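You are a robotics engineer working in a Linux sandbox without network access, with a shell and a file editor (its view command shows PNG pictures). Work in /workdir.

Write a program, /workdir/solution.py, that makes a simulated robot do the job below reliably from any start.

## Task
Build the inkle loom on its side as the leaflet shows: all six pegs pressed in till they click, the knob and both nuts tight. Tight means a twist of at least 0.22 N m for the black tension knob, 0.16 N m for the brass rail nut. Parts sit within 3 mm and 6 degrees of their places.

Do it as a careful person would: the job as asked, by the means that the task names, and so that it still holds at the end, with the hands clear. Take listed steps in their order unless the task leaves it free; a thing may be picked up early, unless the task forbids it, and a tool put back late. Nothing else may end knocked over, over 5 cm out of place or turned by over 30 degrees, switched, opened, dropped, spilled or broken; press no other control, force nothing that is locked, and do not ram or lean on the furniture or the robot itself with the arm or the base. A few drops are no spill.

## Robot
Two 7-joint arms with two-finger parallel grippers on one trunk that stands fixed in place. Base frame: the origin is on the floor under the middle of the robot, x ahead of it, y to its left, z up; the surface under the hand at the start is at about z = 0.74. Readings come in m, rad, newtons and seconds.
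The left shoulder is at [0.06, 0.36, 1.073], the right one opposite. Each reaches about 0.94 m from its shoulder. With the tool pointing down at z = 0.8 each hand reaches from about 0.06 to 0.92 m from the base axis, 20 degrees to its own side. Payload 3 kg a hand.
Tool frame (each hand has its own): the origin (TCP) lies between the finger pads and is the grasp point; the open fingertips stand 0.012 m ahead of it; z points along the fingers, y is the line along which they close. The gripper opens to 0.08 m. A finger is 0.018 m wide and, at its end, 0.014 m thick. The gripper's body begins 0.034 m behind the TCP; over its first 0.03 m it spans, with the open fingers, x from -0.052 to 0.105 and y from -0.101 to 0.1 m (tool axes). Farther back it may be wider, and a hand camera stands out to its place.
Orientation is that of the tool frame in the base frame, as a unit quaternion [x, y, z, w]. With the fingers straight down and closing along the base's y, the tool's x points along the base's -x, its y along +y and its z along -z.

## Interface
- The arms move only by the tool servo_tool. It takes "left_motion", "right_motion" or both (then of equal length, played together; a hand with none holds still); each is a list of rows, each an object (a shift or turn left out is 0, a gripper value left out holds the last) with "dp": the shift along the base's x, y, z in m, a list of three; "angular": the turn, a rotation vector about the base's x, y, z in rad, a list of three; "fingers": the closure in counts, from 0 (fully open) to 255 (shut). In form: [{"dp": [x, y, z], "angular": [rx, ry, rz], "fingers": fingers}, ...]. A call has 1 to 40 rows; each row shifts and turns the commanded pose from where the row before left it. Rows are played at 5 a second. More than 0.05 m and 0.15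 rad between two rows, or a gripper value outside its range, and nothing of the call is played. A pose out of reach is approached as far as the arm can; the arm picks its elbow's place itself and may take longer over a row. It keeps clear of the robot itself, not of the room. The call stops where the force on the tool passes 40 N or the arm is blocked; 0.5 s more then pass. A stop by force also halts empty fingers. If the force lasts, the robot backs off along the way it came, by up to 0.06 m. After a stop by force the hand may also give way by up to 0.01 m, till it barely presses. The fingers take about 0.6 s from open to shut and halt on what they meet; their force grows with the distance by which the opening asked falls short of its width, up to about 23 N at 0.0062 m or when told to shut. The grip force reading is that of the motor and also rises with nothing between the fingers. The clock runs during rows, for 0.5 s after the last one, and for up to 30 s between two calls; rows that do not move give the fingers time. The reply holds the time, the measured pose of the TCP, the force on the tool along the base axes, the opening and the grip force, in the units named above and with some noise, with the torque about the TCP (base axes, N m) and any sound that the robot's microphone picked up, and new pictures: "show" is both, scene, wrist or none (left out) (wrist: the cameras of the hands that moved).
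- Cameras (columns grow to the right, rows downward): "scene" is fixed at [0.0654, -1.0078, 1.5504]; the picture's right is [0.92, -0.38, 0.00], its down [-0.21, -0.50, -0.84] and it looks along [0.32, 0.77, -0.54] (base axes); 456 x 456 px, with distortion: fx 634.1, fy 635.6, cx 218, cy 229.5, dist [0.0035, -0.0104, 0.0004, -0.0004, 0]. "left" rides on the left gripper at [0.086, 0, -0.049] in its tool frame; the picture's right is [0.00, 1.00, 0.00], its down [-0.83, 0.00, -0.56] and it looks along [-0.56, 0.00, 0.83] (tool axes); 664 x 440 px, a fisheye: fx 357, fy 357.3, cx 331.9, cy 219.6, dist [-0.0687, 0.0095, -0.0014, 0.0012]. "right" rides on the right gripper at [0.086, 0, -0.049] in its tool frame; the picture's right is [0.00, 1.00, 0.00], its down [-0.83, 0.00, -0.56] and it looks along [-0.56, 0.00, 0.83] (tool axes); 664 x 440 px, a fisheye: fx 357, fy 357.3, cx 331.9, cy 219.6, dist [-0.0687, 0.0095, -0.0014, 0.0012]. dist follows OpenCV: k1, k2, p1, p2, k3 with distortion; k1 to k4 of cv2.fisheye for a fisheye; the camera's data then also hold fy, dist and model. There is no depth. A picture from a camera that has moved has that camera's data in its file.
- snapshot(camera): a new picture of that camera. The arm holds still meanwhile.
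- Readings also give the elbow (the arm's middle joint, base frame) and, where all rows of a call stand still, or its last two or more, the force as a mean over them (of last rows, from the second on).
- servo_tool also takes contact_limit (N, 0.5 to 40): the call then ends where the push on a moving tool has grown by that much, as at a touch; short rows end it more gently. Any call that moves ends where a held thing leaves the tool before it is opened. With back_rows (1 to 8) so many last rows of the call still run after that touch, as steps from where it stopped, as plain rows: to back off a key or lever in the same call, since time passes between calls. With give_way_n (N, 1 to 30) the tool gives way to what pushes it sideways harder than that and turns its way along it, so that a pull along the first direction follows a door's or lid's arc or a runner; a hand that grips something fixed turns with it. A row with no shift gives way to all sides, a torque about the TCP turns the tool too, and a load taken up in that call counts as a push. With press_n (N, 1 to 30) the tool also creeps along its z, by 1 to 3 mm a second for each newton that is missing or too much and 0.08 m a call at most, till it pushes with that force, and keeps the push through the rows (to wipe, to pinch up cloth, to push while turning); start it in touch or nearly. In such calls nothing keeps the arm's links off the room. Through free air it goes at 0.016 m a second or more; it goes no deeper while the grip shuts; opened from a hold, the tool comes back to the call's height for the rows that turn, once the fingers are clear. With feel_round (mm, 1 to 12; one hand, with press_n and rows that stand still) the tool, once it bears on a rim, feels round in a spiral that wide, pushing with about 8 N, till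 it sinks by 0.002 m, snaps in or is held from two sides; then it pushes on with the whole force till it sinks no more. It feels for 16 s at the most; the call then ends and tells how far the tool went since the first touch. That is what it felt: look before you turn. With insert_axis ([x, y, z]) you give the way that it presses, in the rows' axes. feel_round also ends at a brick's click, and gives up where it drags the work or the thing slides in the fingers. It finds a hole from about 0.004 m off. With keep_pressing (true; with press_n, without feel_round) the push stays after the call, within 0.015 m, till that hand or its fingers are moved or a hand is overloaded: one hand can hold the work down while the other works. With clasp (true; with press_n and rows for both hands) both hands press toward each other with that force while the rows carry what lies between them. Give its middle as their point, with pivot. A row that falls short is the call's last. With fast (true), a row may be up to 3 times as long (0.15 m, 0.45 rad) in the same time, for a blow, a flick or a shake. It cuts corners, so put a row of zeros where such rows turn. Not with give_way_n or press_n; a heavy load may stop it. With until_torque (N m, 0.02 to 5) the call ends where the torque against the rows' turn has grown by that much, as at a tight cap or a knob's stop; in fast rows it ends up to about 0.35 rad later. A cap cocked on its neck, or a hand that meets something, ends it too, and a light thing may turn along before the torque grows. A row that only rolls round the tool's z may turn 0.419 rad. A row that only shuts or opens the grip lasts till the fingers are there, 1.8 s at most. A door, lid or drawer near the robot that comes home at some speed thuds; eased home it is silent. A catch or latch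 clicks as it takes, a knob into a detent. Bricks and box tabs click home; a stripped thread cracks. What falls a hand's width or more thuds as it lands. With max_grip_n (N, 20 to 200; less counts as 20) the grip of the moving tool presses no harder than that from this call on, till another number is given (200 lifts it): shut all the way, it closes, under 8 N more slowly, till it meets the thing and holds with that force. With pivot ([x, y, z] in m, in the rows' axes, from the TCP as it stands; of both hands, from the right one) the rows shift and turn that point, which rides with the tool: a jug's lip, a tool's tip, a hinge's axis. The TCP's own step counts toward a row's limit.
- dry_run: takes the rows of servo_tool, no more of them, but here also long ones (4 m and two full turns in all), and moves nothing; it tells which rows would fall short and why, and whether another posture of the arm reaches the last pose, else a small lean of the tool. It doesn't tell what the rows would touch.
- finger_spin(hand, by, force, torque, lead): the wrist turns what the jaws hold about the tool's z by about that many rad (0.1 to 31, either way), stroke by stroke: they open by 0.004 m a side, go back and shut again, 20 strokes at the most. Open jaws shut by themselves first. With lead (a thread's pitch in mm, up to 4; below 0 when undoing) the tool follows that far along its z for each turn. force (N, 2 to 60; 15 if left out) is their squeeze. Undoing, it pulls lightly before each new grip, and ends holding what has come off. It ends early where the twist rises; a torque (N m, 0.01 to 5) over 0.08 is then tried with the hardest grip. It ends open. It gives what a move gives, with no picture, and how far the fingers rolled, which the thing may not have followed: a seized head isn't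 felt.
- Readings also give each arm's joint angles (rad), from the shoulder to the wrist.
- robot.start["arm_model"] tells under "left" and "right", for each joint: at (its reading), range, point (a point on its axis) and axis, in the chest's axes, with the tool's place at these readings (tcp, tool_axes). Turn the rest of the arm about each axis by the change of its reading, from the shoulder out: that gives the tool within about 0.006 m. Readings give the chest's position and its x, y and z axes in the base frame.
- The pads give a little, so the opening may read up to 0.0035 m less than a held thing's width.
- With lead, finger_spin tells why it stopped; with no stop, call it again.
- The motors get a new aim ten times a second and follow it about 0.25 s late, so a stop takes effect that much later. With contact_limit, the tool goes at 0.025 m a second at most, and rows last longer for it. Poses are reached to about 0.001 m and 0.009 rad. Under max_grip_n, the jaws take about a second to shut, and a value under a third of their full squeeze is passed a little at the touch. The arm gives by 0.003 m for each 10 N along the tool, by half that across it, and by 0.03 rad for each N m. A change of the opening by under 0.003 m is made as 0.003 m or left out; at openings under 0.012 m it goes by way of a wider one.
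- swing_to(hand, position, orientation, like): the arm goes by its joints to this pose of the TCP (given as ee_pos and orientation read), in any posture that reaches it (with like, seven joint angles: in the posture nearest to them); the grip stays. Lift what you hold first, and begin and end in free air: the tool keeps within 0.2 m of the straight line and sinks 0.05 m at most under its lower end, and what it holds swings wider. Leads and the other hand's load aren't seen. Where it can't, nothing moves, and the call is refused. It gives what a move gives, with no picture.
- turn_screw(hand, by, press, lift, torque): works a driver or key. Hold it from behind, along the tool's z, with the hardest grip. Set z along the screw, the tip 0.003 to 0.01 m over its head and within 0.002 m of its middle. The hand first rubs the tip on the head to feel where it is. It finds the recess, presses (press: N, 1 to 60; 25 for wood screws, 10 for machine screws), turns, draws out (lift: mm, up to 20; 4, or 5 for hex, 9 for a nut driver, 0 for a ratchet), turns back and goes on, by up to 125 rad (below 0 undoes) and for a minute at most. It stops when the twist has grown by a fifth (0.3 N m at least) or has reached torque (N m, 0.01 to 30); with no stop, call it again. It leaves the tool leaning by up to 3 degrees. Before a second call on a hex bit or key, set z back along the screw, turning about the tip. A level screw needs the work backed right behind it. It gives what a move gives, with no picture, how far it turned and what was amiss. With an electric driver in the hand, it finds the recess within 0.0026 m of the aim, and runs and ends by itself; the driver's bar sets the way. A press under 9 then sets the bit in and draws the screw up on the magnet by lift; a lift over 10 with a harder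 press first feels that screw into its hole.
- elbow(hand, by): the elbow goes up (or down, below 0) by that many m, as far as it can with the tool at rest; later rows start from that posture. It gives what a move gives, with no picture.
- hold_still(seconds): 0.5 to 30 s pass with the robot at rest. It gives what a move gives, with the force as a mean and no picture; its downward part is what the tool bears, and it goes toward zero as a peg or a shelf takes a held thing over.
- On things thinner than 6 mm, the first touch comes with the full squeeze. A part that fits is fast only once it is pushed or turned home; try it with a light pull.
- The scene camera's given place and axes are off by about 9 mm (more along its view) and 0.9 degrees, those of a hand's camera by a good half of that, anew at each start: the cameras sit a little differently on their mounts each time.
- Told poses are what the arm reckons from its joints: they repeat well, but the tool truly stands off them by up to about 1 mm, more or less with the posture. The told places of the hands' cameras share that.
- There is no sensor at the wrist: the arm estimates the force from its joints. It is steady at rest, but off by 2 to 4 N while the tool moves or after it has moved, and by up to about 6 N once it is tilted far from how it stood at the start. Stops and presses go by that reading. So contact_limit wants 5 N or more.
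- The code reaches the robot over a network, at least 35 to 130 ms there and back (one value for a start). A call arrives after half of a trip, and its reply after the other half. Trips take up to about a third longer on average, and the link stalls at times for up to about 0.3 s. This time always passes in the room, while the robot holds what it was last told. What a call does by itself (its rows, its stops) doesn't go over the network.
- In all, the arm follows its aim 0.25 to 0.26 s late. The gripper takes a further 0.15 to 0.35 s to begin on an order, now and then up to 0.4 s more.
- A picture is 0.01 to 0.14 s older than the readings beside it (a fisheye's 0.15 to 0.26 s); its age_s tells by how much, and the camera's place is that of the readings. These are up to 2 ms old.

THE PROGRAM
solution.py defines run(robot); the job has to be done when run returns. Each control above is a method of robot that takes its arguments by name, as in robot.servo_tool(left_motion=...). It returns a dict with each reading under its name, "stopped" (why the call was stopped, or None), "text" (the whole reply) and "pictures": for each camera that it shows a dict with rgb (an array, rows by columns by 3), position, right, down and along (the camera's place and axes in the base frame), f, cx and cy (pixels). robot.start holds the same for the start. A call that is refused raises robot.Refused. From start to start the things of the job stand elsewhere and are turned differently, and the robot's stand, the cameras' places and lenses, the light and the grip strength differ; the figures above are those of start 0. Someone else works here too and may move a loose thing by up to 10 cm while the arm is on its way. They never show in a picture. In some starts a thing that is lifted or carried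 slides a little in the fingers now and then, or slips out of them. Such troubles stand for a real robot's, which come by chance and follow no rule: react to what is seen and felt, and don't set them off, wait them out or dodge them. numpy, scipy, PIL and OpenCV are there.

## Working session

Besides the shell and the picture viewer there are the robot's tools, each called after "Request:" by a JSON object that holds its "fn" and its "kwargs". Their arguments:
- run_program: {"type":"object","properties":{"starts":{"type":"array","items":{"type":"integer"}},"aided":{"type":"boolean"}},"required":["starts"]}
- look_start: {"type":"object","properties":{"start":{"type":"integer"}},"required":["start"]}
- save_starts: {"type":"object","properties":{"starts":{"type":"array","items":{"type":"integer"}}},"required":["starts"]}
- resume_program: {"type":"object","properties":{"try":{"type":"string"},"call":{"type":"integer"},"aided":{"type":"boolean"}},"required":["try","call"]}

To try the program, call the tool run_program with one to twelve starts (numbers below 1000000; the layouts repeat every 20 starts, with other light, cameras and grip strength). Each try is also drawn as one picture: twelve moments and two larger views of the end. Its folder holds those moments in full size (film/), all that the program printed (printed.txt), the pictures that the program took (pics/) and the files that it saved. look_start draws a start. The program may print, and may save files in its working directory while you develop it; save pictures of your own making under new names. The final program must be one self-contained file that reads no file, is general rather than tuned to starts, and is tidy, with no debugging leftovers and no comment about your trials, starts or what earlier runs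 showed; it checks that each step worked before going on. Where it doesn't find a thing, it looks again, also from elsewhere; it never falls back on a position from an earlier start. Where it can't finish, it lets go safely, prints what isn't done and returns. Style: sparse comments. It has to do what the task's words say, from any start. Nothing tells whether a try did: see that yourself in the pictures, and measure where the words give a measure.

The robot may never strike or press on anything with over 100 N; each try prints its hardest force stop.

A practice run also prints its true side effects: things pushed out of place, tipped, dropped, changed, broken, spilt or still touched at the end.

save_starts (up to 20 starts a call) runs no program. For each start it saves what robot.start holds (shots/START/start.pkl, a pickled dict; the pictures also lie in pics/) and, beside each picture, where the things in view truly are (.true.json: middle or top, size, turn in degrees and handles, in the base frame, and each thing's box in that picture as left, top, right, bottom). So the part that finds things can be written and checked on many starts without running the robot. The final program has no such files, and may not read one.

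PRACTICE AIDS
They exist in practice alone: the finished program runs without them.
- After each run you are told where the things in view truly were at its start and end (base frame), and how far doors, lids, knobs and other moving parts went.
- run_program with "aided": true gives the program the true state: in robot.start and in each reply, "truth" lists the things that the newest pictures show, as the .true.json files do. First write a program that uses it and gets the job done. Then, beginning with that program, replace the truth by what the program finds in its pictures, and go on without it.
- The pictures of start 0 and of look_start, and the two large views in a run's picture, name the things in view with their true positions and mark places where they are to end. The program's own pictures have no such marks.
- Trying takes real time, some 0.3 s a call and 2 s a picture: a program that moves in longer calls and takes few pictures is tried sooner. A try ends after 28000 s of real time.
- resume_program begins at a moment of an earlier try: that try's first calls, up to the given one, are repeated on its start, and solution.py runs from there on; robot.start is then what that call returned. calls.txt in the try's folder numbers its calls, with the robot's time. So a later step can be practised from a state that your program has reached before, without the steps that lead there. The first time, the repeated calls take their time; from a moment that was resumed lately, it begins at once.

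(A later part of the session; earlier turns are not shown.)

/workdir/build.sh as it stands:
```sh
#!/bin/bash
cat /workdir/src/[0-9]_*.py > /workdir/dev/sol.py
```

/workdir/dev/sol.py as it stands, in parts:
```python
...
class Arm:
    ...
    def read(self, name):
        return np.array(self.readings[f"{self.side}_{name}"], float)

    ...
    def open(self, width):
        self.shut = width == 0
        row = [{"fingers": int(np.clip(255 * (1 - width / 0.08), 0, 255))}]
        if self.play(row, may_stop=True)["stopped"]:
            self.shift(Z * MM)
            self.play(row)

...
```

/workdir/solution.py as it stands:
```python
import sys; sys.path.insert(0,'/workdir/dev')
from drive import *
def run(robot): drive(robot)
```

```bash
cd /workdir; cat src/2_shapes.py
```

```text
# ---------------------------------------------------------------- shapes

Solid = namedtuple("Solid", "centre half round stuff")
Bore = namedtuple("Bore", "centre radius facing")


@dataclass(eq=False)
class Shape:
    name: str
    solids: list
    bores: list = ()


def block(x, y, z, stuff):
    low, high = np.array([x, y, z], float).T * MM
    return Solid((low + high) / 2, abs(high - low) / 2, False, stuff)


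def rod(diameter, z, stuff, at=(0, 0)):
    half = np.array([diameter, diameter, z[1] - z[0]]) * MM / 2
    return Solid(np.array([*at, np.mean(z)]) * MM, half, True, stuff)


def bores(diameter, z, at=(0, 0)):
    return [Bore(np.array([*at, h]) * MM, diameter * MM / 2, facing) for h, facing in zip(z[::-1], (1, -1))]


# Sizes are in mm. The frame's origin is the middle of its long beam's upper face.
HOLES = [(-35, 145), (-35, 82), (-35, 0), (65, 0), (130, 82), (130, 145)]
BOLT, STUDS = (-125, 113), [(-160, 0), (160, 0)]
BOLT_TIP, STUD_TIP, POST_TOP = 86, 104, 80
SOCKETS = list(product((-60, 0, 60), (-27.5, 27.5)))

FRAME = Shape("frame", [
    block((-180, 180), (-25, 25), (-19, 0), "wood"),
    block((-56, -14), (25, 167), (-19, 0), "wood"),
    block((109, 151), (25, 167), (-19, 0), "wood"),
    block((-180, -56), (92, 134), (-19, 0), "wood"),
    rod(8, (0, 57), "plain", BOLT), rod(8, (57, BOLT_TIP), "steel", BOLT),
    *[rod(19, (0, POST_TOP), "wood", at) for at in STUDS],
    *[rod(6, (POST_TOP, STUD_TIP), "steel", at) for at in STUDS],
], [bore for at in HOLES for bore in bores(12.3, (0,), at)])
LOOM = Shape("loom", [block((-180, 180), (-25, 167), (-300, 300), "plain")])
BOARD = Shape("board", [block((-161.6, 161.6), (-366.6, 366.6), (-0.5, 0), "green")])
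FLOOR = Shape("floor", [block((-166, 166), (-371, 371), (-10, 0), "plain"),
                        block((-220, 900), (-1500, 1500), (-60, -10), "plain")])
RESTS = Shape("rests", [*[block((-155, -100), (y - 5, y + 5), (0, 7), "wood") for y in (-100, 100)],
                        block((-86, -34), (-258, -242), (0, 7), "wood")])
LEAFLET = Shape("leaflet", [block((-9, 10), (-220, 220), (0, 330), "plain")])
LEAFLET_ROOM = Shape("leaflet", [block((0, 10), (-450, 450), (0, 330), "plain")])
LEAFLET_LEAN = rot(Y * 0.62)
HOLDER = Shape("holder", [block((-85, 85), (-52.5, 52.5), (-18, 0), "dark wood")])
PEG = Shape("peg", [rod(19, (-80, -1.7), "wood"), rod(12, (-88.8, -80), "wood"), rod(7, (-91, -88.8), "plain")])
WASHER = Shape("washer", [rod(31.8, (-1.5, 1.5), "steel")], bores(9.5, (-1.5, 1.5)))
SLEEVE = Shape("sleeve", [rod(27.8, (-35, 35), "dark wood")], bores(9, (-35, 35)))
KNOB = Shape("knob", [rod(37, (-4.7, 5.2), "black"), rod(19, (-11.5, -4.7), "black")], bores(8.5, (-11.5, 5.5)))
NUT = Shape("nut", [rod(23.2, (-4.7, 5.2), "brass"), rod(14, (-11.5, -4.7), "brass")], bores(6.4, (-11.5, 5.5)))
RAIL = Shape("rail", [block((-180, 180), (-16, 16), (-6, 6), "dark wood")],
             [bore for at in STUDS for bore in bores(7.4, (-6, 6), at)])
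GRIPPER = Shape("gripper", [block(*spans, "plain") for spans in (
    ((-24, 24), (-102, 102), (-60, -34)), ((-33, 33), (-102, 102), (-110, -60)), ((-53, -24), (-20, 20), (-88, -46)),
    ((66, 90), (-17, 17), (-60, -45)), ((66, 106), (-17, 17), (-90, -53)),
    ((-55, 55), (-90, 90), (-150, -110)), ((-55, 55), (-55, 55), (-280, -150)))])


def finger_shape(opening):
    gap = opening / MM / 2
    tiers = ((0, 14, (-8, 12)), (3, 20, (-20, -8)), (6, 27, (-34, -20)))
    return Shape("fingers", [block((-9.5, 9.5), side * np.array([gap + inner, gap + outer]), z, "plain")
                             for side in (-1, 1) for inner, outer, z in tiers])


class Thing:
    """A shape at a pose, which is given in the frame of its parent if it has one."""

    def __init__(self, shape, local, parent=None):
        self.shape, self.local, self.parent = shape, local, parent

    @property
    def T(self):
        return self.local if self.parent is None else self.parent.T @ self.local

    @property
    def position(self):
        return self.T[:3, 3]

    @property
    def axis(self):
        return self.T[:3, 2]

    @property
    def bottom(self):
        return apply(self.T, skin(self.shape))[:, 2].min()

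    def put(self, T, parent=None):
        self.local, self.parent = T if parent is None else inverse(parent.T) @ T, parent
        return self

    def copy(self):
        return Thing(self.shape, self.T.copy())

    def only(self, stuff):
        return Thing(Shape(stuff, [solid for solid in self.shape.solids if solid.stuff == stuff]), self.T)


def surface_points(solid, spacing):
    ticks = [np.linspace(-h, h, int(2 * h / spacing) + 2) for h in solid.half]
    if solid.round:
        turn = np.linspace(0, 2 * np.pi, int(6.3 * solid.half[0] / spacing) + 8, endpoint=False)
        points = np.array([(solid.half[0] * np.cos(a), solid.half[0] * np.sin(a), z) for a in turn for z in ticks[2]])
    else:
        points = np.stack(np.meshgrid(*ticks), -1).reshape(-1, 3)
        points = points[(abs(points) > solid.half - 1e-9).any(1)]
    return points + solid.centre


def skin(shape, spacing=0.004):
    return np.vstack([surface_points(s, spacing) for s in shape.solids])


@lru_cache
def hand_skin(*openings):
    """Points on the fingers, at these openings, and on the rest of the hand."""
    return (np.vstack([skin(finger_shape(opening)) for opening in openings]),
            np.vstack([surface_points(s, 0.007 if s.centre[2] > -0.08 else 0.018) for s in GRIPPER.solids]))


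class Scene:
    """The solids of some things, for distances and sight lines."""

    def __init__(self, things):
        pairs = [(thing.T, solid) for thing in things for solid in thing.shape.solids]
        self.axes = np.array([T[:3, :3] for T, _ in pairs]).reshape(-1, 3, 3)
        self.centre = np.array([apply(T, s.centre) for T, s in pairs]).reshape(-1, 3)
        self.half = np.array([s.half for _, s in pairs]).reshape(-1, 3)
        self.round = np.array([s.round for _, s in pairs], bool)
        self.stuff = np.array([s.stuff for _, s in pairs] + ["nothing"])

    def keep(self, which):
        self.axes, self.centre, self.half = self.axes[which], self.centre[which], self.half[which]
        self.round, self.stuff = self.round[which], self.stuff[np.append(which, True)]
        return self

    def above(self, z):
        return self.keep(self.centre[:, 2] + (abs(self.axes[:, 2]) * self.half).sum(1) > z)

    def distances(self, points, which=slice(None)):
        q = abs((points - self.centre[which, None]) @ self.axes[which])
        rods = self.round[which]
        q[rods, :, :2] = np.hypot(q[rods, :, 0], q[rods, :, 1])[..., None]
        q -= self.half[which, None]
        q[rods, :, 1] = -1
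        return length(np.maximum(q, 0)) + np.minimum(q.max(2), 0)

    def clearance(self, points, enough=0.03):
        middle = points.mean(0)
        near = self.distances(middle[None])[:, 0] < length(points - middle).max() + enough
        return min(self.distances(points, near).min(), enough) if near.any() else enough

    def toward(self, origin, points):
        """Drops the solids that lie well off the sight lines to the points."""
        middle = points.mean(0)
        line = origin + np.linspace(0, 1.6, 24)[:, None] * (middle - origin)
        return self.keep(self.distances(line).min(1) < 1.6 * length(points - middle).max() + length(line[1] - line[0]))

    def cast(self, origin, rays):
        """How far each ray goes and what stuff it meets."""
        o = (origin - self.centre[:, None]) @ self.axes
        d = rays @ self.axes + 1e-12
        a, b = (-self.half[:, None] - o) / d, (self.half[:, None] - o) / d
        enter, leave = np.minimum(a, b).max(2), np.maximum(a, b).min(2)
        o, d, radius = o[self.round, :, :2], d[self.round, :, :2], self.half[self.round, :1]
        dd, od = (d * d).sum(2), (o * d).sum(2)
        root = od * od - dd * ((o * o).sum(2) - radius ** 2)
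        chord = np.sqrt(np.maximum(root, 0))
        enter[self.round] = np.maximum(enter[self.round], (-od - chord) / dd)
        leave[self.round] = np.where(root > 0, np.minimum(leave[self.round], (chord - od) / dd), -1)
        reach = np.vstack([np.where((enter < leave) & (enter > 0), enter, np.inf), np.full(len(rays), 9.0)])
        return reach.min(0), self.stuff[reach.argmin(0)]
```

```bash
cd /workdir; cat src/3_vision.py
```

```text
# ---------------------------------------------------------------- pictures

CAMERA = np.array([0.086, 0.0, -0.049])
GAZE = np.array([-0.5625, 0.0, 0.8268])
BOARD_TONE = np.array([-0.22, -0.19, -0.5])
SILHOUETTE, CREASE, BORE = range(3)


class Lens:
    """What is learnt of one camera: its mounting error (a shift, then a turn) and its grey."""

    def __init__(self):
        self.error, self.grey = np.zeros(6), None


class View:
    """A picture of a hand's fisheye camera."""

    def __init__(self, picture, fingers, lens):
        self.fingers, self.lens = fingers, lens
        axes = np.array([picture["right"], picture["down"], picture["along"]]).T
        self.told = pose(picture["position"], rot(rotvec(axes)))
        self.focal = np.array([picture["f"], picture["fy"]])
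        self.middle = np.array([picture["cx"], picture["cy"]])
        self.bend = np.append(picture["dist"][3::-1], 1)
        self.rgb = picture["rgb"].astype(np.float32)
        if lens.grey is None:
            spots = self.project(np.mgrid[0.35:0.66:0.004, -0.3:0.3:0.004, BOARD_Z:1][..., 0].T)
            seen = tones(sample(cv2.blur(self.rgb, (5, 5)), spots)[self.shows(spots)])
            lens.grey = np.median(seen[seen[:, 0] < np.percentile(seen[:, 0], 40)], 0) - BOARD_TONE

    @property
    def T(self):
        return self.told @ pose(self.lens.error[:3], rot(self.lens.error[3:]))

    def project(self, points):
        q = apply(inverse(self.T), points)
        r = length(q[..., :2]) + 1e-12
        theta = np.arctan2(r, q[..., 2])
        return self.middle + self.focal * q[..., :2] * (theta * np.polyval(self.bend, theta ** 2) / r)[..., None]

    def rays(self, pixels):
        q = (np.asarray(pixels, float) - self.middle) / self.focal
        theta = bent = length(q)
        for _ in range(8):
            theta = bent / np.polyval(self.bend, theta ** 2)
        return np.concatenate([unit(q) * np.sin(theta)[..., None], np.cos(theta)[..., None]], -1) @ self.T[:3, :3].T

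    def on_level(self, pixels, z):
        rays, eye = self.rays(pixels), self.T[:3, 3]
        return eye + rays * ((z - eye[2]) / np.minimum(rays[..., 2:], -0.01))

    def pixels(self):
        return np.mgrid[:self.rgb.shape[1], :self.rgb.shape[0]].T

    def shows(self, pixels, margin=6):
        size = np.array(self.rgb.shape[1::-1])
        inside = ((pixels > margin) & (pixels < size - 1 - margin)).all(-1)
        return inside & (length((pixels - self.middle) / self.focal) < 0.95)

    def mask(self, things, grow=0):
        image = np.zeros(self.rgb.shape[:2], np.uint8)
        for thing in things:
            for solid in thing.shape.solids:
                pixels = self.project(apply(thing.T, surface_points(solid, 0.03)))
                pixels = pixels[length((pixels - self.middle) / self.focal) < 1.3]
                if len(pixels):
                    cv2.fillConvexPoly(image, cv2.convexHull(np.int32(pixels * 8)), 1, shift=3)
        return cv2.dilate(image, np.ones((2 * grow + 1,) * 2)) > 0

    def hidden(self, things):
        return self.mask([self.fingers], 8) | self.mask(things, 2)

    def likeness(self, stuff):
        return likeness(stuff, tones(cv2.GaussianBlur(self.rgb, (0, 0), 1.0)) - self.lens.grey)


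def sample(image, pixels):
    pixels = pixels.astype(np.float32)
    return cv2.remap(image, pixels[..., 0], pixels[..., 1], cv2.INTER_LINEAR, borderMode=cv2.BORDER_REPLICATE)


def tones(rgb):
    """Red over green, blue over green and brightness, all as logarithms."""
    red, green, blue = np.moveaxis(np.log(rgb + 4), -1, 0)
    return np.stack([red - green, blue - green, green], -1)


def ramp(x, zero, one):
    return np.clip((x - zero) / (one - zero), 0, 1)


def likeness(stuff, tone, shaded=False):
    red, blue, light = np.moveaxis(tone, -1, 0)
    if stuff == "wood" and shaded:
        return ramp(red, 0.07, 0.16)
    if stuff == "green":
        return ramp(red, -0.06, -0.14)
    brass = ramp(blue - 0.2 * light, -0.5, -0.68)
    if stuff == "brass":
        return brass
    if stuff in ("wood", "dark wood"):
        dark = ramp(0.5 * red + 0.8 * blue - 0.35 * light, -0.1, 0.02)
        return ramp(red, 0.07, 0.16) * (dark if stuff == "dark wood" else (1 - dark) * (1 - brass))
    neutral = ramp(red, -0.13, -0.05) * ramp(red, 0.2, 0.12) * ramp(blue, -0.3, -0.16)
    return neutral * (ramp(light, -0.35, -0.6) if stuff == "black" else ramp(light, -0.6, -0.2))


# ---------------------------------------------------------------- fitting shapes to edges

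def circle(radius, spacing):
    turn = np.linspace(0, 2 * np.pi, max(12, int(6.3 * radius / spacing)), endpoint=False)
    return np.stack([np.cos(turn), np.sin(turn), 0 * turn], 1)


def outline(shape, eye, spacing):
    """Points on the edges that face the eye: place, tangent, outward way, kind and stuff."""
    found = []

    def add(points, tangent, outward, kind, stuff):
        found.append([np.broadcast_to(v, (len(points), *size))
                      for v, size in ((points, [3]), (tangent, [3]), (outward, [3]), (kind, []), (stuff, []))])

    def along(half):
        count = max(1, int(2 * half / spacing))
        return half * ((2 * np.arange(count)[:, None] + 1) / count - 1)

    for centre, half, is_round, stuff in shape.solids:
        e = eye - centre
        if stuff == "plain":
            continue
        if is_round:
            radial = circle(half[0], spacing)
            side = radial @ e > half[0]
            for cap in (Z, -Z):
                face = cap @ e > half[2]
                r, kind = radial[side | face], (side & face)[side | face] * CREASE
                add(centre + r * half[0] + cap * half[2], np.cross(Z, r), r + cap, kind, stuff)
            for sign in (1, -1) if length(e[:2]) > half[0] else ():
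                r = rot(Z * (heading(e) + sign * np.arccos(half[0] / length(e[:2]))))[:, 0]
                add(centre + r * half[0] + Z * along(half[2]), Z, r, SILHOUETTE, stuff)
            continue
        for tangent, a, b in ((X, Y, Z), (Y, Z, X), (Z, X, Y)):
            for m, n in product((a, -a), (b, -b)):
                facing = [face @ e > abs(face @ half) for face in (m, n)]
                if any(facing):
                    points = centre + (m + n) * half + tangent * along(tangent @ half)
                    add(points, tangent, m + n, all(facing) * CREASE, stuff)
    for centre, radius, facing in shape.bores:
        if facing * unit(eye - centre)[2] > 0.25:
            radial = circle(radius, spacing / 1.5)
            add(centre + radial * radius, np.cross(Z, radial), -radial, BORE, shape.solids[0].stuff)
    return [np.concatenate(column) for column in zip(*found)]


def match_edges(view, thing, others, width):
    """For each visible edge point: its place on the thing, the way across, where the picture has it and how surely."""
    T, eye = thing.T, view.T[:3, 3]
    size = thing.shape.solids[0].half.max()
    spacing = max(length(T[:3, 3] - eye), 0.09) / view.focal[0] * (3 if size < 0.06 else 6)
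    local, tangent, outward, kind, stuff = outline(thing.shape, apply(inverse(T), eye), spacing)
    points, tangent, outward = apply(T, local), tangent @ T[:3, :3].T, outward @ T[:3, :3].T
    across = unit(np.cross(points - eye, tangent))
    across *= np.sign((across * outward).sum(1))[:, None]
    pixels, depth = view.project(points), length(points - eye)
    scene = Scene([thing, view.fingers, *others]).toward(eye, points)
    reach, behind = scene.cast(eye, unit(points + 0.9 * MM * across - eye))
    keep = view.shows(pixels) & (reach > depth - 3 * MM)
    keep &= ~((kind == SILHOUETTE) & (behind == stuff) & (reach < depth + 4 * MM))
    keep &= abs((unit(points - eye) * tangent).sum(1)) < 0.97
    kind = np.where((kind == SILHOUETTE) & (behind == stuff), CREASE, kind)
    local, points, tangent, across, pixels, kind, stuff = (
        v[keep] for v in (local, points, tangent, across, pixels, kind, stuff))
    if not len(local):
        return local, pixels, pixels, np.zeros(0), kind
    run = unit(view.project(points + tangent * 1e-4) - pixels)
    normal = run[:, ::-1] * [1, -1]
    normal *= np.sign(((view.project(points + across * 1e-4) - pixels) * normal).sum(1))[:, None]
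    steps = np.arange(-width - 3, width + 4)
    line = pixels[:, None] + steps[:, None] * normal[:, None]
    rgb = np.mean([sample(view.rgb, line + s * run[:, None]) for s in (-1.8, -0.6, 0.6, 1.8)], 0)
    change = (rgb[:, 3:-1] - rgb[:, 1:-3] + 0.3 * (rgb[:, 4:] - rgb[:, :-4])) / (rgb.mean(1, keepdims=True) + 12)
    brighter = change.mean(2)
    step = np.sqrt(brighter ** 2 + 5 * ((change - brighter[..., None]) ** 2).sum(2))
    before, peak, after = step[:, :-2], step[:, 1:-1], step[:, 2:]
    tone, like = tones(rgb) - view.lens.grey, np.zeros(rgb.shape[:2])
    for name in set(stuff):
        like[stuff == name] = likeness(name, tone[stuff == name], shaded=thing.shape is FRAME)
    inside, outside = (like[:, :-6] + like[:, 1:-5]) / 2, (like[:, 6:] + like[:, 5:-1]) / 2
    apt = np.choose(kind[:, None], [(0.2 + 0.8 * inside) * (1 - 0.7 * outside),
                                    0.1 + 0.5 * inside * outside,
                                    (0.4 + 0.6 * inside) * (brighter[:, 1:-1] < 0)])
    score = apt * (peak >= np.maximum(before, after)) * peak ** 2 / (peak ** 2 + 0.15 ** 2)
    best = np.arange(len(score)), (score * np.exp(-0.5 * (steps[3:-3] / width) ** 2)).argmax(1)
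    fraction = np.clip((after - before) / (2 * (2 * peak - before - after) + 1e-9), -0.5, 0.5)
    offset = steps[3:-3][best[1]] + fraction[best]
    return local, normal, pixels + offset[:, None] * normal, score[best], kind


def fit(thing, views, others, slack, widths=(6, 4, 2), lens=False):
    """Moves the thing onto its edges in the pictures and returns how well they agree, from 0 to 1.

    slack tells how far it may be off: shifts in mm and turns in degrees, in its parent's axes.
    """
    axes = np.eye(3) if thing.parent is None else thing.parent.T[:3, :3]
    sigma = np.array([*slack, 6, 6, 6, 0.6, 0.6, 0.6]) * np.tile([MM] * 3 + [np.pi / 180] * 3, 2) + 1e-7
    count, moved = 12 if lens else 6, np.append(np.zeros(6), views[0].lens.error)
    for width in widths:
        matches = [match_edges(view, thing, others, width) for view in views]
        weight, kind = (np.concatenate([m[k] for m in matches]) for k in (3, 4))
        if len(weight) < 12:
            return 0.0
        for _ in range(3):
            rows, misses = [], []
            for view, (local, normal, seen, *_) in zip(views, matches):
                points, camera = apply(thing.T, local), view.T
                spots = view.project(points[:, None] + np.eye(4, 3, -1) * 1e-5)
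                pull = ((spots[:, 1:] - spots[:, :1]) @ normal[..., None])[..., 0] * 1e5
                misses.append(((seen - spots[:, 0]) * normal).sum(1))
                rows.append(np.hstack([pull @ axes, np.cross(points - thing.position, pull) @ axes,
                                       -pull @ camera[:3, :3],
                                       -np.cross(points - camera[:3, 3], pull) @ camera[:3, :3]]))
            J, miss = np.vstack(rows)[:, :count], np.concatenate(misses)
            w = weight / (1 + (miss / (0.3 * width)) ** 2) * np.where(kind == BORE, 3, 1) / (0.5 * width) ** 2
            spin = np.zeros(count)
            spin[3:6] = thing.axis @ axes * 1e4 * thing.shape.solids[0].round
            step = np.linalg.solve(J.T @ (J * w[:, None]) + np.diag(sigma[:count] ** -2.0) + np.outer(spin, spin),
                                   J.T @ (w * miss) - (moved / sigma ** 2)[:count])
            moved[:count] += step
            thing.put(pose(thing.position + axes @ step[:3], rot(axes @ step[3:6]) @ thing.T[:3, :3]), thing.parent)
            if lens:
                views[0].lens.error = moved[6:].copy()
    return float((weight * np.exp(-0.5 * (miss / 1.2) ** 2)).sum() / np.where(kind == CREASE, 0.6, 1).sum())


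def quality(thing, view, others):
    return fit(thing.copy(), [view], others, [0] * 6, (2,))


# ---------------------------------------------------------------- finding things

def find_flat(shape, views, z, yaws, hidden=(), allowed=None):
    """The pose at which a flat thing's footprint best matches its colour, and that match."""
    cell, band, corner = 0.003, 6, np.array([0.05, -0.9])
    grid = np.mgrid[corner[0]:1.05:cell, corner[1]:0.9:cell, z:z + 0.5][..., 0].transpose(1, 2, 0)
    total, weight = np.zeros(grid.shape[:2]), np.full(grid.shape[:2], 1e-6)
    for view in views:
        pixels = view.project(grid)
        free = sample(np.float32(~view.hidden(hidden)), pixels) * view.shows(pixels)
        free = free / length(grid - view.T[:3, 3]) ** 4
        total += free * (sample(np.float32(view.likeness(shape.solids[0].stuff)), pixels) - 0.3)
        weight += free
    chart = np.float32(total / weight if allowed is None else np.where(allowed(grid), total / weight, -0.3))
    plates = [s for s in shape.solids if not s.round]
    radius = int(max(length(abs(s.centre) + s.half) for s in plates) / cell) + band
    best = (-1, None)
    for yaw in yaws:
        inner = np.zeros((2 * radius + 1,) * 2, np.uint8)
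        for plate in plates:
            corners = (surface_points(plate, 9) @ rot(Z * yaw).T)[:, 1::-1] / cell + radius
            cv2.fillConvexPoly(inner, cv2.convexHull(np.int32(corners * 8)), 1, shift=3)
        disc = cv2.getStructuringElement(cv2.MORPH_ELLIPSE, (2 * band + 1,) * 2)
        outer, inner = cv2.dilate(inner, disc) - inner, inner - cv2.erode(inner, disc)
        kernel = np.float32(inner / inner.sum() - outer / outer.sum())
        score = cv2.filter2D(chart, -1, kernel, borderType=cv2.BORDER_CONSTANT)
        at = np.unravel_index(score.argmax(), score.shape)
        if score[at] > best[0]:
            best = score[at], pose(grid[at], rot(Z * yaw))
    return best[1], best[0]


def find_sheet(views, poses):
    """Which pose of the leaflet has its lower rim lightest against the table, and by how much."""
    rim = [((0, y, 0), -Z) for y in np.arange(-0.18, 0.19, 0.03)]
    rim += [((0, side * 0.21, z), side * Y) for side in (-1, 1) for z in (0.02, 0.04, 0.06, 0.08)]
    pairs = np.array([[point + outward * 0.007 * sign for point, outward in rim] for sign in (-1, 1)])
    points = np.einsum("nij,skj->snki", poses[:, :3, :3], pairs) + poses[:, None, :3, 3]
    total, count = 0, 1
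    for view in views:
        light = cv2.morphologyEx(cv2.blur(tones(view.rgb)[..., 2], (3, 3)), cv2.MORPH_CLOSE, np.ones((9, 9)))
        free = np.float32(view.shows(view.pixels()) & ~view.hidden([]) & (view.likeness("green") < 0.3))
        inner, outer = view.project(points)
        seen = sample(free, inner) * sample(free, outer)
        total = total + (seen * np.clip(sample(light, inner) - sample(light, outer), -0.15, 0.15)).sum(1)
        count = count + seen.sum(1)
    contrast = total / (count + len(rim) / 2)
    return poses[contrast.argmax()], contrast.max()


def fit_best(thing, starts, views, others, slack, widths=(6, 4, 2), lead=0.0):
    """Fits from several poses and keeps the best; the first has a lead over the rest."""
    trials = [Thing(thing.shape, None).put(T, thing.parent) for T in starts]
    qualities = [fit(trial, views, others, slack, widths) for trial in trials]
    best = np.argmax([qualities[0] + lead, *qualities[1:]])
    thing.local = trials[best].local
    return qualities[best]


def alike(shape, things):
    return [thing.only(shape.solids[0].stuff) for thing in things]


def blobs(view, shape, known, z):
    """Places at height z of the patches that have the shape's colour and about its size, with their likelihood."""
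    like = view.likeness(shape.solids[0].stuff)
    free = view.shows(view.pixels()) & ~view.hidden(known)
    mask = cv2.morphologyEx(np.uint8((like > 0.5) & free), cv2.MORPH_OPEN, np.ones((4, 4)))
    count, labels, stats, middles = cv2.connectedComponentsWithStats(mask)
    width, height = 2 * shape.solids[0].half[1:]
    found = []
    for k in range(1, count):
        place = view.on_level(middles[k], z)
        area = stats[k, 4] * (length(place - view.T[:3, 3]) / view.focal[0]) ** 2 / (0.8 * width * max(width, height))
        if (0.03 if shape is PEG else 0.2) < area < 3:
            found.append((place, like[labels == k].mean() * min(area, 1, 1.5 / area)))
    return found


def overlap(thing, view, like, known):
    """How well the thing's silhouette covers its colour, from 0 to 1."""
    mask = view.mask([thing])
    near = (cv2.dilate(np.uint8(mask), np.ones((17, 17))) > 0) & ~(known & ~mask)
    return like[mask].sum() / (mask.sum() + like[near & ~mask].sum() + 1e-6)


def crossing(views, pixels, near):
    """The point where the pixels' sight lines meet, drawn weakly toward near."""
    normal, right = 1e-3 * np.eye(3), 1e-3 * near
    for view, pixel in zip(views, pixels):
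        ray = view.rays(pixel)
        across = np.eye(3) - np.outer(ray, ray)
        normal, right = normal + across, right + across @ view.T[:3, 3]
    return np.linalg.solve(normal, right)


def darkest_spot(view, shape, place):
    scale = view.focal[0] / length(place - view.T[:3, 3])
    light, size = tones(view.rgb)[..., 2], shape.bores[0].radius * scale
    contrast = cv2.GaussianBlur(light, (0, 0), 1.5 * size) - cv2.GaussianBlur(light, (0, 0), 0.5 * size)
    contrast[length(view.pixels() - view.project(place)) > shape.solids[0].half.max() * scale] = 0
    return np.unravel_index(contrast.argmax(), contrast.shape)[::-1]


def stances(tilts, step):
    return [rot(Z * yaw) @ rot(Y * tilt) for tilt in np.radians(tilts)
            for yaw in np.radians(np.arange(0, 360, step if tilt % np.pi else 360))]


def peg_trials(views, guess, others):
    """Fallen pegs near the guess that would cover the most wood which nothing else accounts for."""
    heights = {90: (0.7495, 0.7595, 0.7785), 78: (0.755, 0.769), 65: (0.774, 0.794), 45: (0.786, 0.804),
               0: (0.7955, 0.804, 0.8135)}
    lies = [(axes, z) for tilt in heights for axes in stances([tilt], 15) for z in heights[tilt]]
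    grid = np.mgrid[-0.048:0.05:0.006, -0.048:0.05:0.006, 0:1].reshape(3, -1).T + [*guess[:2], 0]
    points = np.array([grid[:, None] + Z * z + np.outer(np.linspace(-0.04, 0.04, 9), axes[:, 2]) for axes, z in lies])
    votes = 0
    for view in views:
        like = likeness("wood", tones(view.rgb) - view.lens.grey, shaded=True)
        known = view.hidden([thing for thing in others if thing.shape is not FLOOR])
        gain = np.float32(np.where(known, 0.4 * like, like) - 0.4) * view.shows(view.pixels())
        gain = cv2.GaussianBlur(gain, (0, 0), 0.005 * view.focal[0] / length(guess - view.T[:3, 3]))
        votes += sample(gain, view.project(points.reshape(len(lies), -1, 3))).reshape(points.shape[:3]).sum(2)
    chosen = [*np.argsort(-votes.max(1))[:12], *[k for k, (axes, _) in enumerate(lies) if axes[2, 2] > 0.99]]
    best = [(lies[k][0], points[k, votes[k].argmax(), 4]) for k in chosen]
    return [Thing(PEG, pose(middle, axes) @ turn @ pose(Z * 0.0455))
            for (axes, middle), turn in product(best, (pose(), pose(axes=DOWN)))]


def part_trials(shape, views, guess, others):
    """The part in every stance, set by its patches of colour, by what lies under it and by its bore."""
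    pixels, trials = [], []
    for view in views:
        places = [place for place, _ in blobs(view, shape, alike(shape, others), guess[2])]
        place = min(places, key=lambda place: length(place - guess), default=guess)
        pixels.append(view.project(place if length(place - guess) < 0.05 else guess))
    middle = crossing(views, pixels, guess)
    for axes in {SLEEVE: stances((0, 90), 15), WASHER: [np.eye(3)]}.get(shape) or stances((0, 30, 50, 90, 180), 30):
        thing = Thing(shape, pose(middle, axes))
        centres = [view.pixels()[view.mask([thing])] for view in views]
        if all(len(c) for c in centres):
            trials.append(thing.put(shifted(thing.T, middle - crossing(views, [c.mean(0) for c in centres], middle))))
    ground = middle[2] + 0.02 - Scene(others).cast(middle + 0.02 * Z, -Z[None])[0][0]
    trials += [Thing(shape, shifted(thing.T, Z * (ground - thing.bottom))) for thing in trials]
    for pair in combinations(views, min(2, len(views))) if shape in (KNOB, NUT) else ():
        mouth = crossing(pair, [darkest_spot(view, shape, middle) for view in pair], middle)
        trials += [Thing(shape, pose(mouth - axes @ shape.bores[int(axes[2, 2] < 0)].centre, axes))
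                   for axes in stances((0, 25, 180), 30)]
    return trials


def recognise(shape, views, guess, others):
    """Finds a round part near the guess, however it lies. Returns it and how well it fits."""
    colours = [(view, view.likeness(shape.solids[0].stuff), view.mask(alike(shape, others), 2)) for view in views]
    solid = Scene([thing for thing in others if thing.shape is not FLOOR])
    core = shape.solids[0].centre + np.outer([-0.7, 0, 0.7], Z * shape.solids[0].half)

    def cover(thing):
        return np.mean([overlap(thing, *colour) for colour in colours])

    def refine(thing, widths, slack=(6, 6, 6, 20, 20, 20)):
        score = fit(thing, views, others, slack, widths) * np.sqrt(cover(thing))
        return score if solid.clearance(apply(thing.T, core)) > -3 * MM else 0.0

    trials = peg_trials(views, guess, others) if shape is PEG else part_trials(shape, views, guess, others)
    count, widths = (30, (12, 12, 6)) if shape in (PEG, SLEEVE) else (60, (6, 3))
    trials = sorted(trials, key=lambda thing: -cover(thing) - (abs(thing.axis[2]) > 0.99))[:count]
    trials = sorted(trials, key=lambda thing: -refine(thing, widths))[:6]
    score, thing = max([(refine(thing, (6, 4, 3, 2)), thing) for thing in trials], key=lambda pair: pair[0],
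                       default=(0.0, Thing(shape, pose(guess))))
    tilt = angle(thing.axis, Z)
    error = tilt - np.round(tilt / (np.pi / 2)) * np.pi / 2
    level = Thing(shape, pose(thing.position, rot(unit(np.cross(thing.axis, Z)) * error) @ thing.T[:3, :3]))
    if abs(error) < 0.3:
        level_score = refine(level, (4, 3, 2), (4, 4, 4, 0, 0, 10))
        if level_score > 0.9 * score or abs(error) < 0.04:
            return level, level_score
    return thing, score
```

```bash
cd /workdir; grep -n -A14 "tighten" runs/041_start203/log.txt | cut -c1-260 | head -70; grep -n "finger_spin" runs/041_start203/log.txt | cut -c1-400 | head -20; ls runs/041_start203; tail -5 runs/041_start203/calls.txt | cut -c1-300
```

```text
371: tighten right knob (-125, 113) [#792 p85 t1093]
372-   #793 servo_tool right [500.1 203.4 857.5] F [-0.4, 0.2, -1.3] Tz 0.07 w 0.0368 
373-  fit frame q0.75 moved [-0.2 -0.2  0. ] turn [ 0.   0.  -0.1] err[ 0.   0.7 -0.2] tilt 0.0/0 p86
374-  fit frame q0.75 moved [ 4.9 -4.7  0. ] turn [0.  0.  2.2] err[ 0.   0.7 -0.2] tilt 0.0/0 p86
375-  fit frame q0.75 moved [ 9.7 -9.3  0. ] turn [ 0.  -0.   4.5] err[ 0.   0.8 -0.2] tilt 0.0/0 p86
376-  fit frame q0.76 moved [-0.1  0.4  0.2] turn [ 0.  0. -0.] err[-0.1  1.1 -0. ] tilt 0.0/0 p87
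377-  fit frame q0.76 moved [ 4.9 -4.1  0.2] turn [ 0.  -0.   2.3] err[-0.1  1.1 -0. ] tilt 0.0/0 p87
378-  fit frame q0.76 moved [ 9.8 -8.8  0.2] turn [ 0.  -0.   4.5] err[-0.1  1.1 -0. ] tilt 0.0/0 p87
379-  fit frame q0.83 moved [-0.2  0.2 -0.2] turn [ 0.   0.  -0.1] err[-0.4  1.1 -0.2] tilt 0.0/0 p88
380-  fit frame q0.83 moved [ 4.8 -4.3 -0.2] turn [0.  0.  2.2] err[-0.4  1.1 -0.2] tilt 0.0/0 p88
381-  fit frame q0.83 moved [ 9.6 -9.  -0.2] turn [0.  0.  4.5] err[-0.4  1.2 -0.2] tilt 0.0/0 p88
382-  fit frame q0.84 moved [-1.8  0.7  0. ] turn [ 0.   0.  -0.8] err[-0.2  0.9 -0.2] tilt 0.0/0 p89
383-  fit frame q0.84 moved [ 3.2 -3.8  0. ] turn [0.  0.  1.5] err[-0.2  0.9 -0.2] tilt 0.0/0 p89
384-  fit frame q0.84 moved [ 8.  -8.5  0. ] turn [0.  0.  3.8] err[-0.2  0.9 -0.2] tilt 0.0/0 p89
385-  fit frame q0.84 moved [-0.3 -0.2  0. ] turn [0. 0. 0.] err[-0.5  0.7 -0.2] tilt 0.0/0 p90
--
469: tighten right nut (-160, 0) [#983 p115 t1504]
470-   #984 servo_tool right [383.9 238.  876.8] F [-2.1, -2.5, -0.7] Tz 0.17 w 0.0232 
471-  fit frame q0.92 moved [-0.1 -0.2 -0. ] turn [ 0. -0.  0.] err[-0.2  0.8 -0.6] tilt 0.0/0 p116
472-  fit frame q0.92 moved [ 6.3 -0.2 -0. ] turn [ 0.  -0.   2.3] err[-0.3  0.8 -0.6] tilt 0.0/0 p116
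473-  fit frame q0.92 moved [12.6 -0.5 -0. ] turn [ 0.  -0.   4.5] err[-0.3  0.8 -0.6] tilt 0.0/0 p116
474-  fit frame q0.92 moved [-0.1  0.4 -0.4] turn [-0.   0.  -0.1] err[-0.3  1.  -1. ] tilt 0.0/0 p117
475-  fit frame q0.92 moved [ 6.1  0.4 -0.3] turn [-0.   0.   2.2] err[-0.5  1.1 -0.9] tilt 0.0/0 p117
476-  fit frame q0.91 moved [12.3  0.2 -0.3] turn [-0.  -0.   4.4] err[-0.7  1.1 -0.9] tilt 0.0/0 p117
477-  fit frame q0.87 moved [ 0.7  0.1 -0.2] turn [-0.  -0.   0.1] err[ 0.2  1.3 -1.1] tilt 0.0/0 p118
478-  fit frame q0.87 moved [ 7.   0.1 -0.2] turn [-0.  -0.   2.4] err[ 0.1  1.3 -1.1] tilt 0.0/0 p118
479-  fit frame q0.87 moved [13.2 -0.2 -0.1] turn [-0.  -0.   4.6] err[-0.1  1.3 -1. ] tilt 0.0/0 p118
480-  fit frame q0.83 moved [ 0.1  0.1 -0.3] turn [-0. -0.  0.] err[ 0.2  1.5 -1.4] tilt 0.0/0 p119
481-  fit frame q0.83 moved [ 6.4  0.1 -0.2] turn [-0.  -0.   2.3] err[ 0.1  1.5 -1.3] tilt 0.0/0 p119
482-  fit frame q0.84 moved [12.5 -0.1 -0.1] turn [-0.  -0.   4.5] err[-0.1  1.5 -1.2] tilt 0.0/0 p119
483-  fit frame q0.84 moved [-0.2 -1.1  0.8] turn [ 0.  -0.   0.2] err[-0.3  0.6 -0.4] tilt 0.0/0 p120
--
589: tighten right nut (160, 0) [#1271 p150 t2030]
590-   #1272 servo_tool right [384.6 -84.1 876.9] F [0.8, 0.2, -1.8] Tz 0.23 w 0.023 
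591-  fit frame q0.86 moved [-0.2  0.1 -0. ] turn [ 0.  -0.  -0.1] err[0.1 1.3 0.1] tilt 0.0/0 p151
592-  fit frame q0.86 moved [-6.6  0.2 -0. ] turn [ 0.  -0.   2.1] err[0.2 1.3 0.1] tilt 0.0/0 p151
593-  fit frame q0.86 moved [-13.    0.6  -0. ] turn [ 0.  -0.   4.4] err[0.2 1.3 0.1] tilt 0.0/0 p151
594-  fit frame q0.85 moved [-0.  -0.1 -0.1] turn [ 0. -0. -0.] err[0.1 1.2 0.1] tilt 0.0/0 p152
595-  fit frame q0.85 moved [-6.4  0.  -0.1] turn [ 0.  -0.   2.3] err[0.1 1.2 0.1] tilt 0.0/0 p152
596-  fit frame q0.85 moved [-12.8   0.4  -0.1] turn [ 0.  -0.   4.5] err[0.2 1.2 0.1] tilt 0.0/0 p152
597-  fit frame q0.85 moved [0.1 0.  0. ] turn [ 0. -0. -0.] err[0.2 1.2 0.1] tilt 0.0/0 p153
598-  fit frame q0.85 moved [-6.2  0.1  0. ] turn [ 0.  -0.   2.3] err[0.3 1.2 0.1] tilt 0.0/0 p153
599-  fit frame q0.85 moved [-12.6   0.5   0. ] turn [ 0.  -0.   4.6] err[0.3 1.2 0.1] tilt 0.0/0 p153
600-  fit frame q0.76 moved [ 0.   0.3 -0.4] turn [ 0. -0.  0.] err[ 0.3  1.5 -0.3] tilt 0.0/0 p154
601-  fit frame q0.76 moved [-6.4  0.4 -0.4] turn [ 0.  -0.   2.3] err[ 0.3  1.5 -0.3] tilt 0.0/0 p154
602-  fit frame q0.74 moved [-12.7   0.7  -0.3] turn [ 0.  -0.   4.6] err[ 0.3  1.5 -0.3] tilt 0.0/0 p154
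603-  fit frame q0.69 moved [ 0.3  0.  -0.4] turn [ 0. -0. -0.] err[ 0.5  1.5 -0.7] tilt 0.0/0 p155
351:  #764 finger_spin right [501.7 203.5 863.9] F [-0.9, 0.6, -0.8] Tz 0.05 w 0.0572  fingers rolled: 12.566 strokes: 6
356:  #772 finger_spin right [500.9 203.4 859.8] F [0.6, -0.5, -1.1] Tz 0.14 w 0.0572  fingers rolled: 12.566 strokes: 6
361:  #781 finger_spin right [500.6 203.2 856.3] F [0.1, 0.0, -0.8] Tz 0.2 w 0.0572  fingers rolled: 12.566 strokes: 6
366:  #788 finger_spin right [500.3 203.3 858.1] F [-1.3, -0.5, -0.9] Tz 0.18 w 0.0568 the twist at the wrist rose to the torque asked for fingers rolled: 0.192 strokes: 2
449:  #958 finger_spin right [385.2 236.1 879.7] F [0.4, -1.2, -2.2] Tz 0.02 w 0.0362  fingers rolled: 12.566 strokes: 5
454:  #963 finger_spin right [385.1 236.7 880.2] F [-0.2, -0.5, -2.3] Tz 0.09 w 0.0362  fingers rolled: 12.566 strokes: 5
459:  #972 finger_spin right [385.4 236.5 876.7] F [-0.2, -1.3, -2.1] Tz 0.08 w 0.0362  fingers rolled: 12.566 strokes: 5
464:  #975 finger_spin right [384.7 236.  877. ] F [-1.7, 0.0, -1.3] Tz 0.03 w 0.0372 the twist at the wrist rose to the torque asked for fingers rolled: 4.136 strokes: 6
569:  #1241 finger_spin right [388.6 -83.5 880.7] F [-1.1, -0.9, -2.4] Tz 0.14 w 0.0362  fingers rolled: 12.566 strokes: 6
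574:  #1250 finger_spin right [386.9 -83.7 878. ] F [0.4, 0.9, -1.9] Tz 0.11 w 0.0362  fingers rolled: 12.566 strokes: 6
579:  #1256 finger_spin right [386.1 -84.7 875.4] F [0.6, -0.4, -1.1] Tz 0.01 w 0.0362  fingers rolled: 12.566 strokes: 6
584:  #1263 finger_spin right [385.6 -83.5 876.8] F [0.8, -1.1, -2.1] Tz 0.1 w 0.0372 the twist at the wrist rose to the torque asked for fingers rolled: 0.035 strokes: 2
calls.txt
film
film.png
log.txt
pics
printed.txt
solution.py
views.pkl
1299 2058.2 s hold_still
1300 2058.3 s snapshot
1301 2058.6 s dry_run
1302 2062.2 s servo_tool
1303 2063.0 s servo_tool
```

```bash
cd /workdir; ./build.sh; awk 'length>120' dev/sol.py; cp dev/sol.py solution.py; wc -l solution.py; grep -n -E "open\(|pickle|truth|import " solution.py | grep -v "\.open(" | head -20; python - <<'EOF'
import ast,re
src=open('/workdir/solution.py').read()
tree=ast.parse(src)
names=[n.name for n in ast.walk(tree) if isinstance(n,(ast.FunctionDef,ast.ClassDef))]
names+=[t.id for n in tree.body if isinstance(n,ast.Assign) for tt in n.targets for t in ast.walk(tt) if isinstance(t,ast.Name)]
names+=[a.asname or a.name for n in tree.body if isinstance(n,(ast.Import,ast.ImportFrom)) for a in n.names]
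for n in sorted(set(names)):
    if len(re.findall(r'\b'+n+r'\b',src))<2: print('unused',n)
EOF
df -h /workdir | tail -1
```

```text
1782 solution.py
2:from collections import namedtuple
3:from contextlib import suppress
4:from dataclasses import dataclass
5:from functools import lru_cache
6:from itertools import chain, combinations, cycle, product
8:import cv2
9:import numpy as np
10:from scipy.spatial.transform import Rotation
853:    def open(self, width):
/dev/vda        252G   18G   64G  22% /
```

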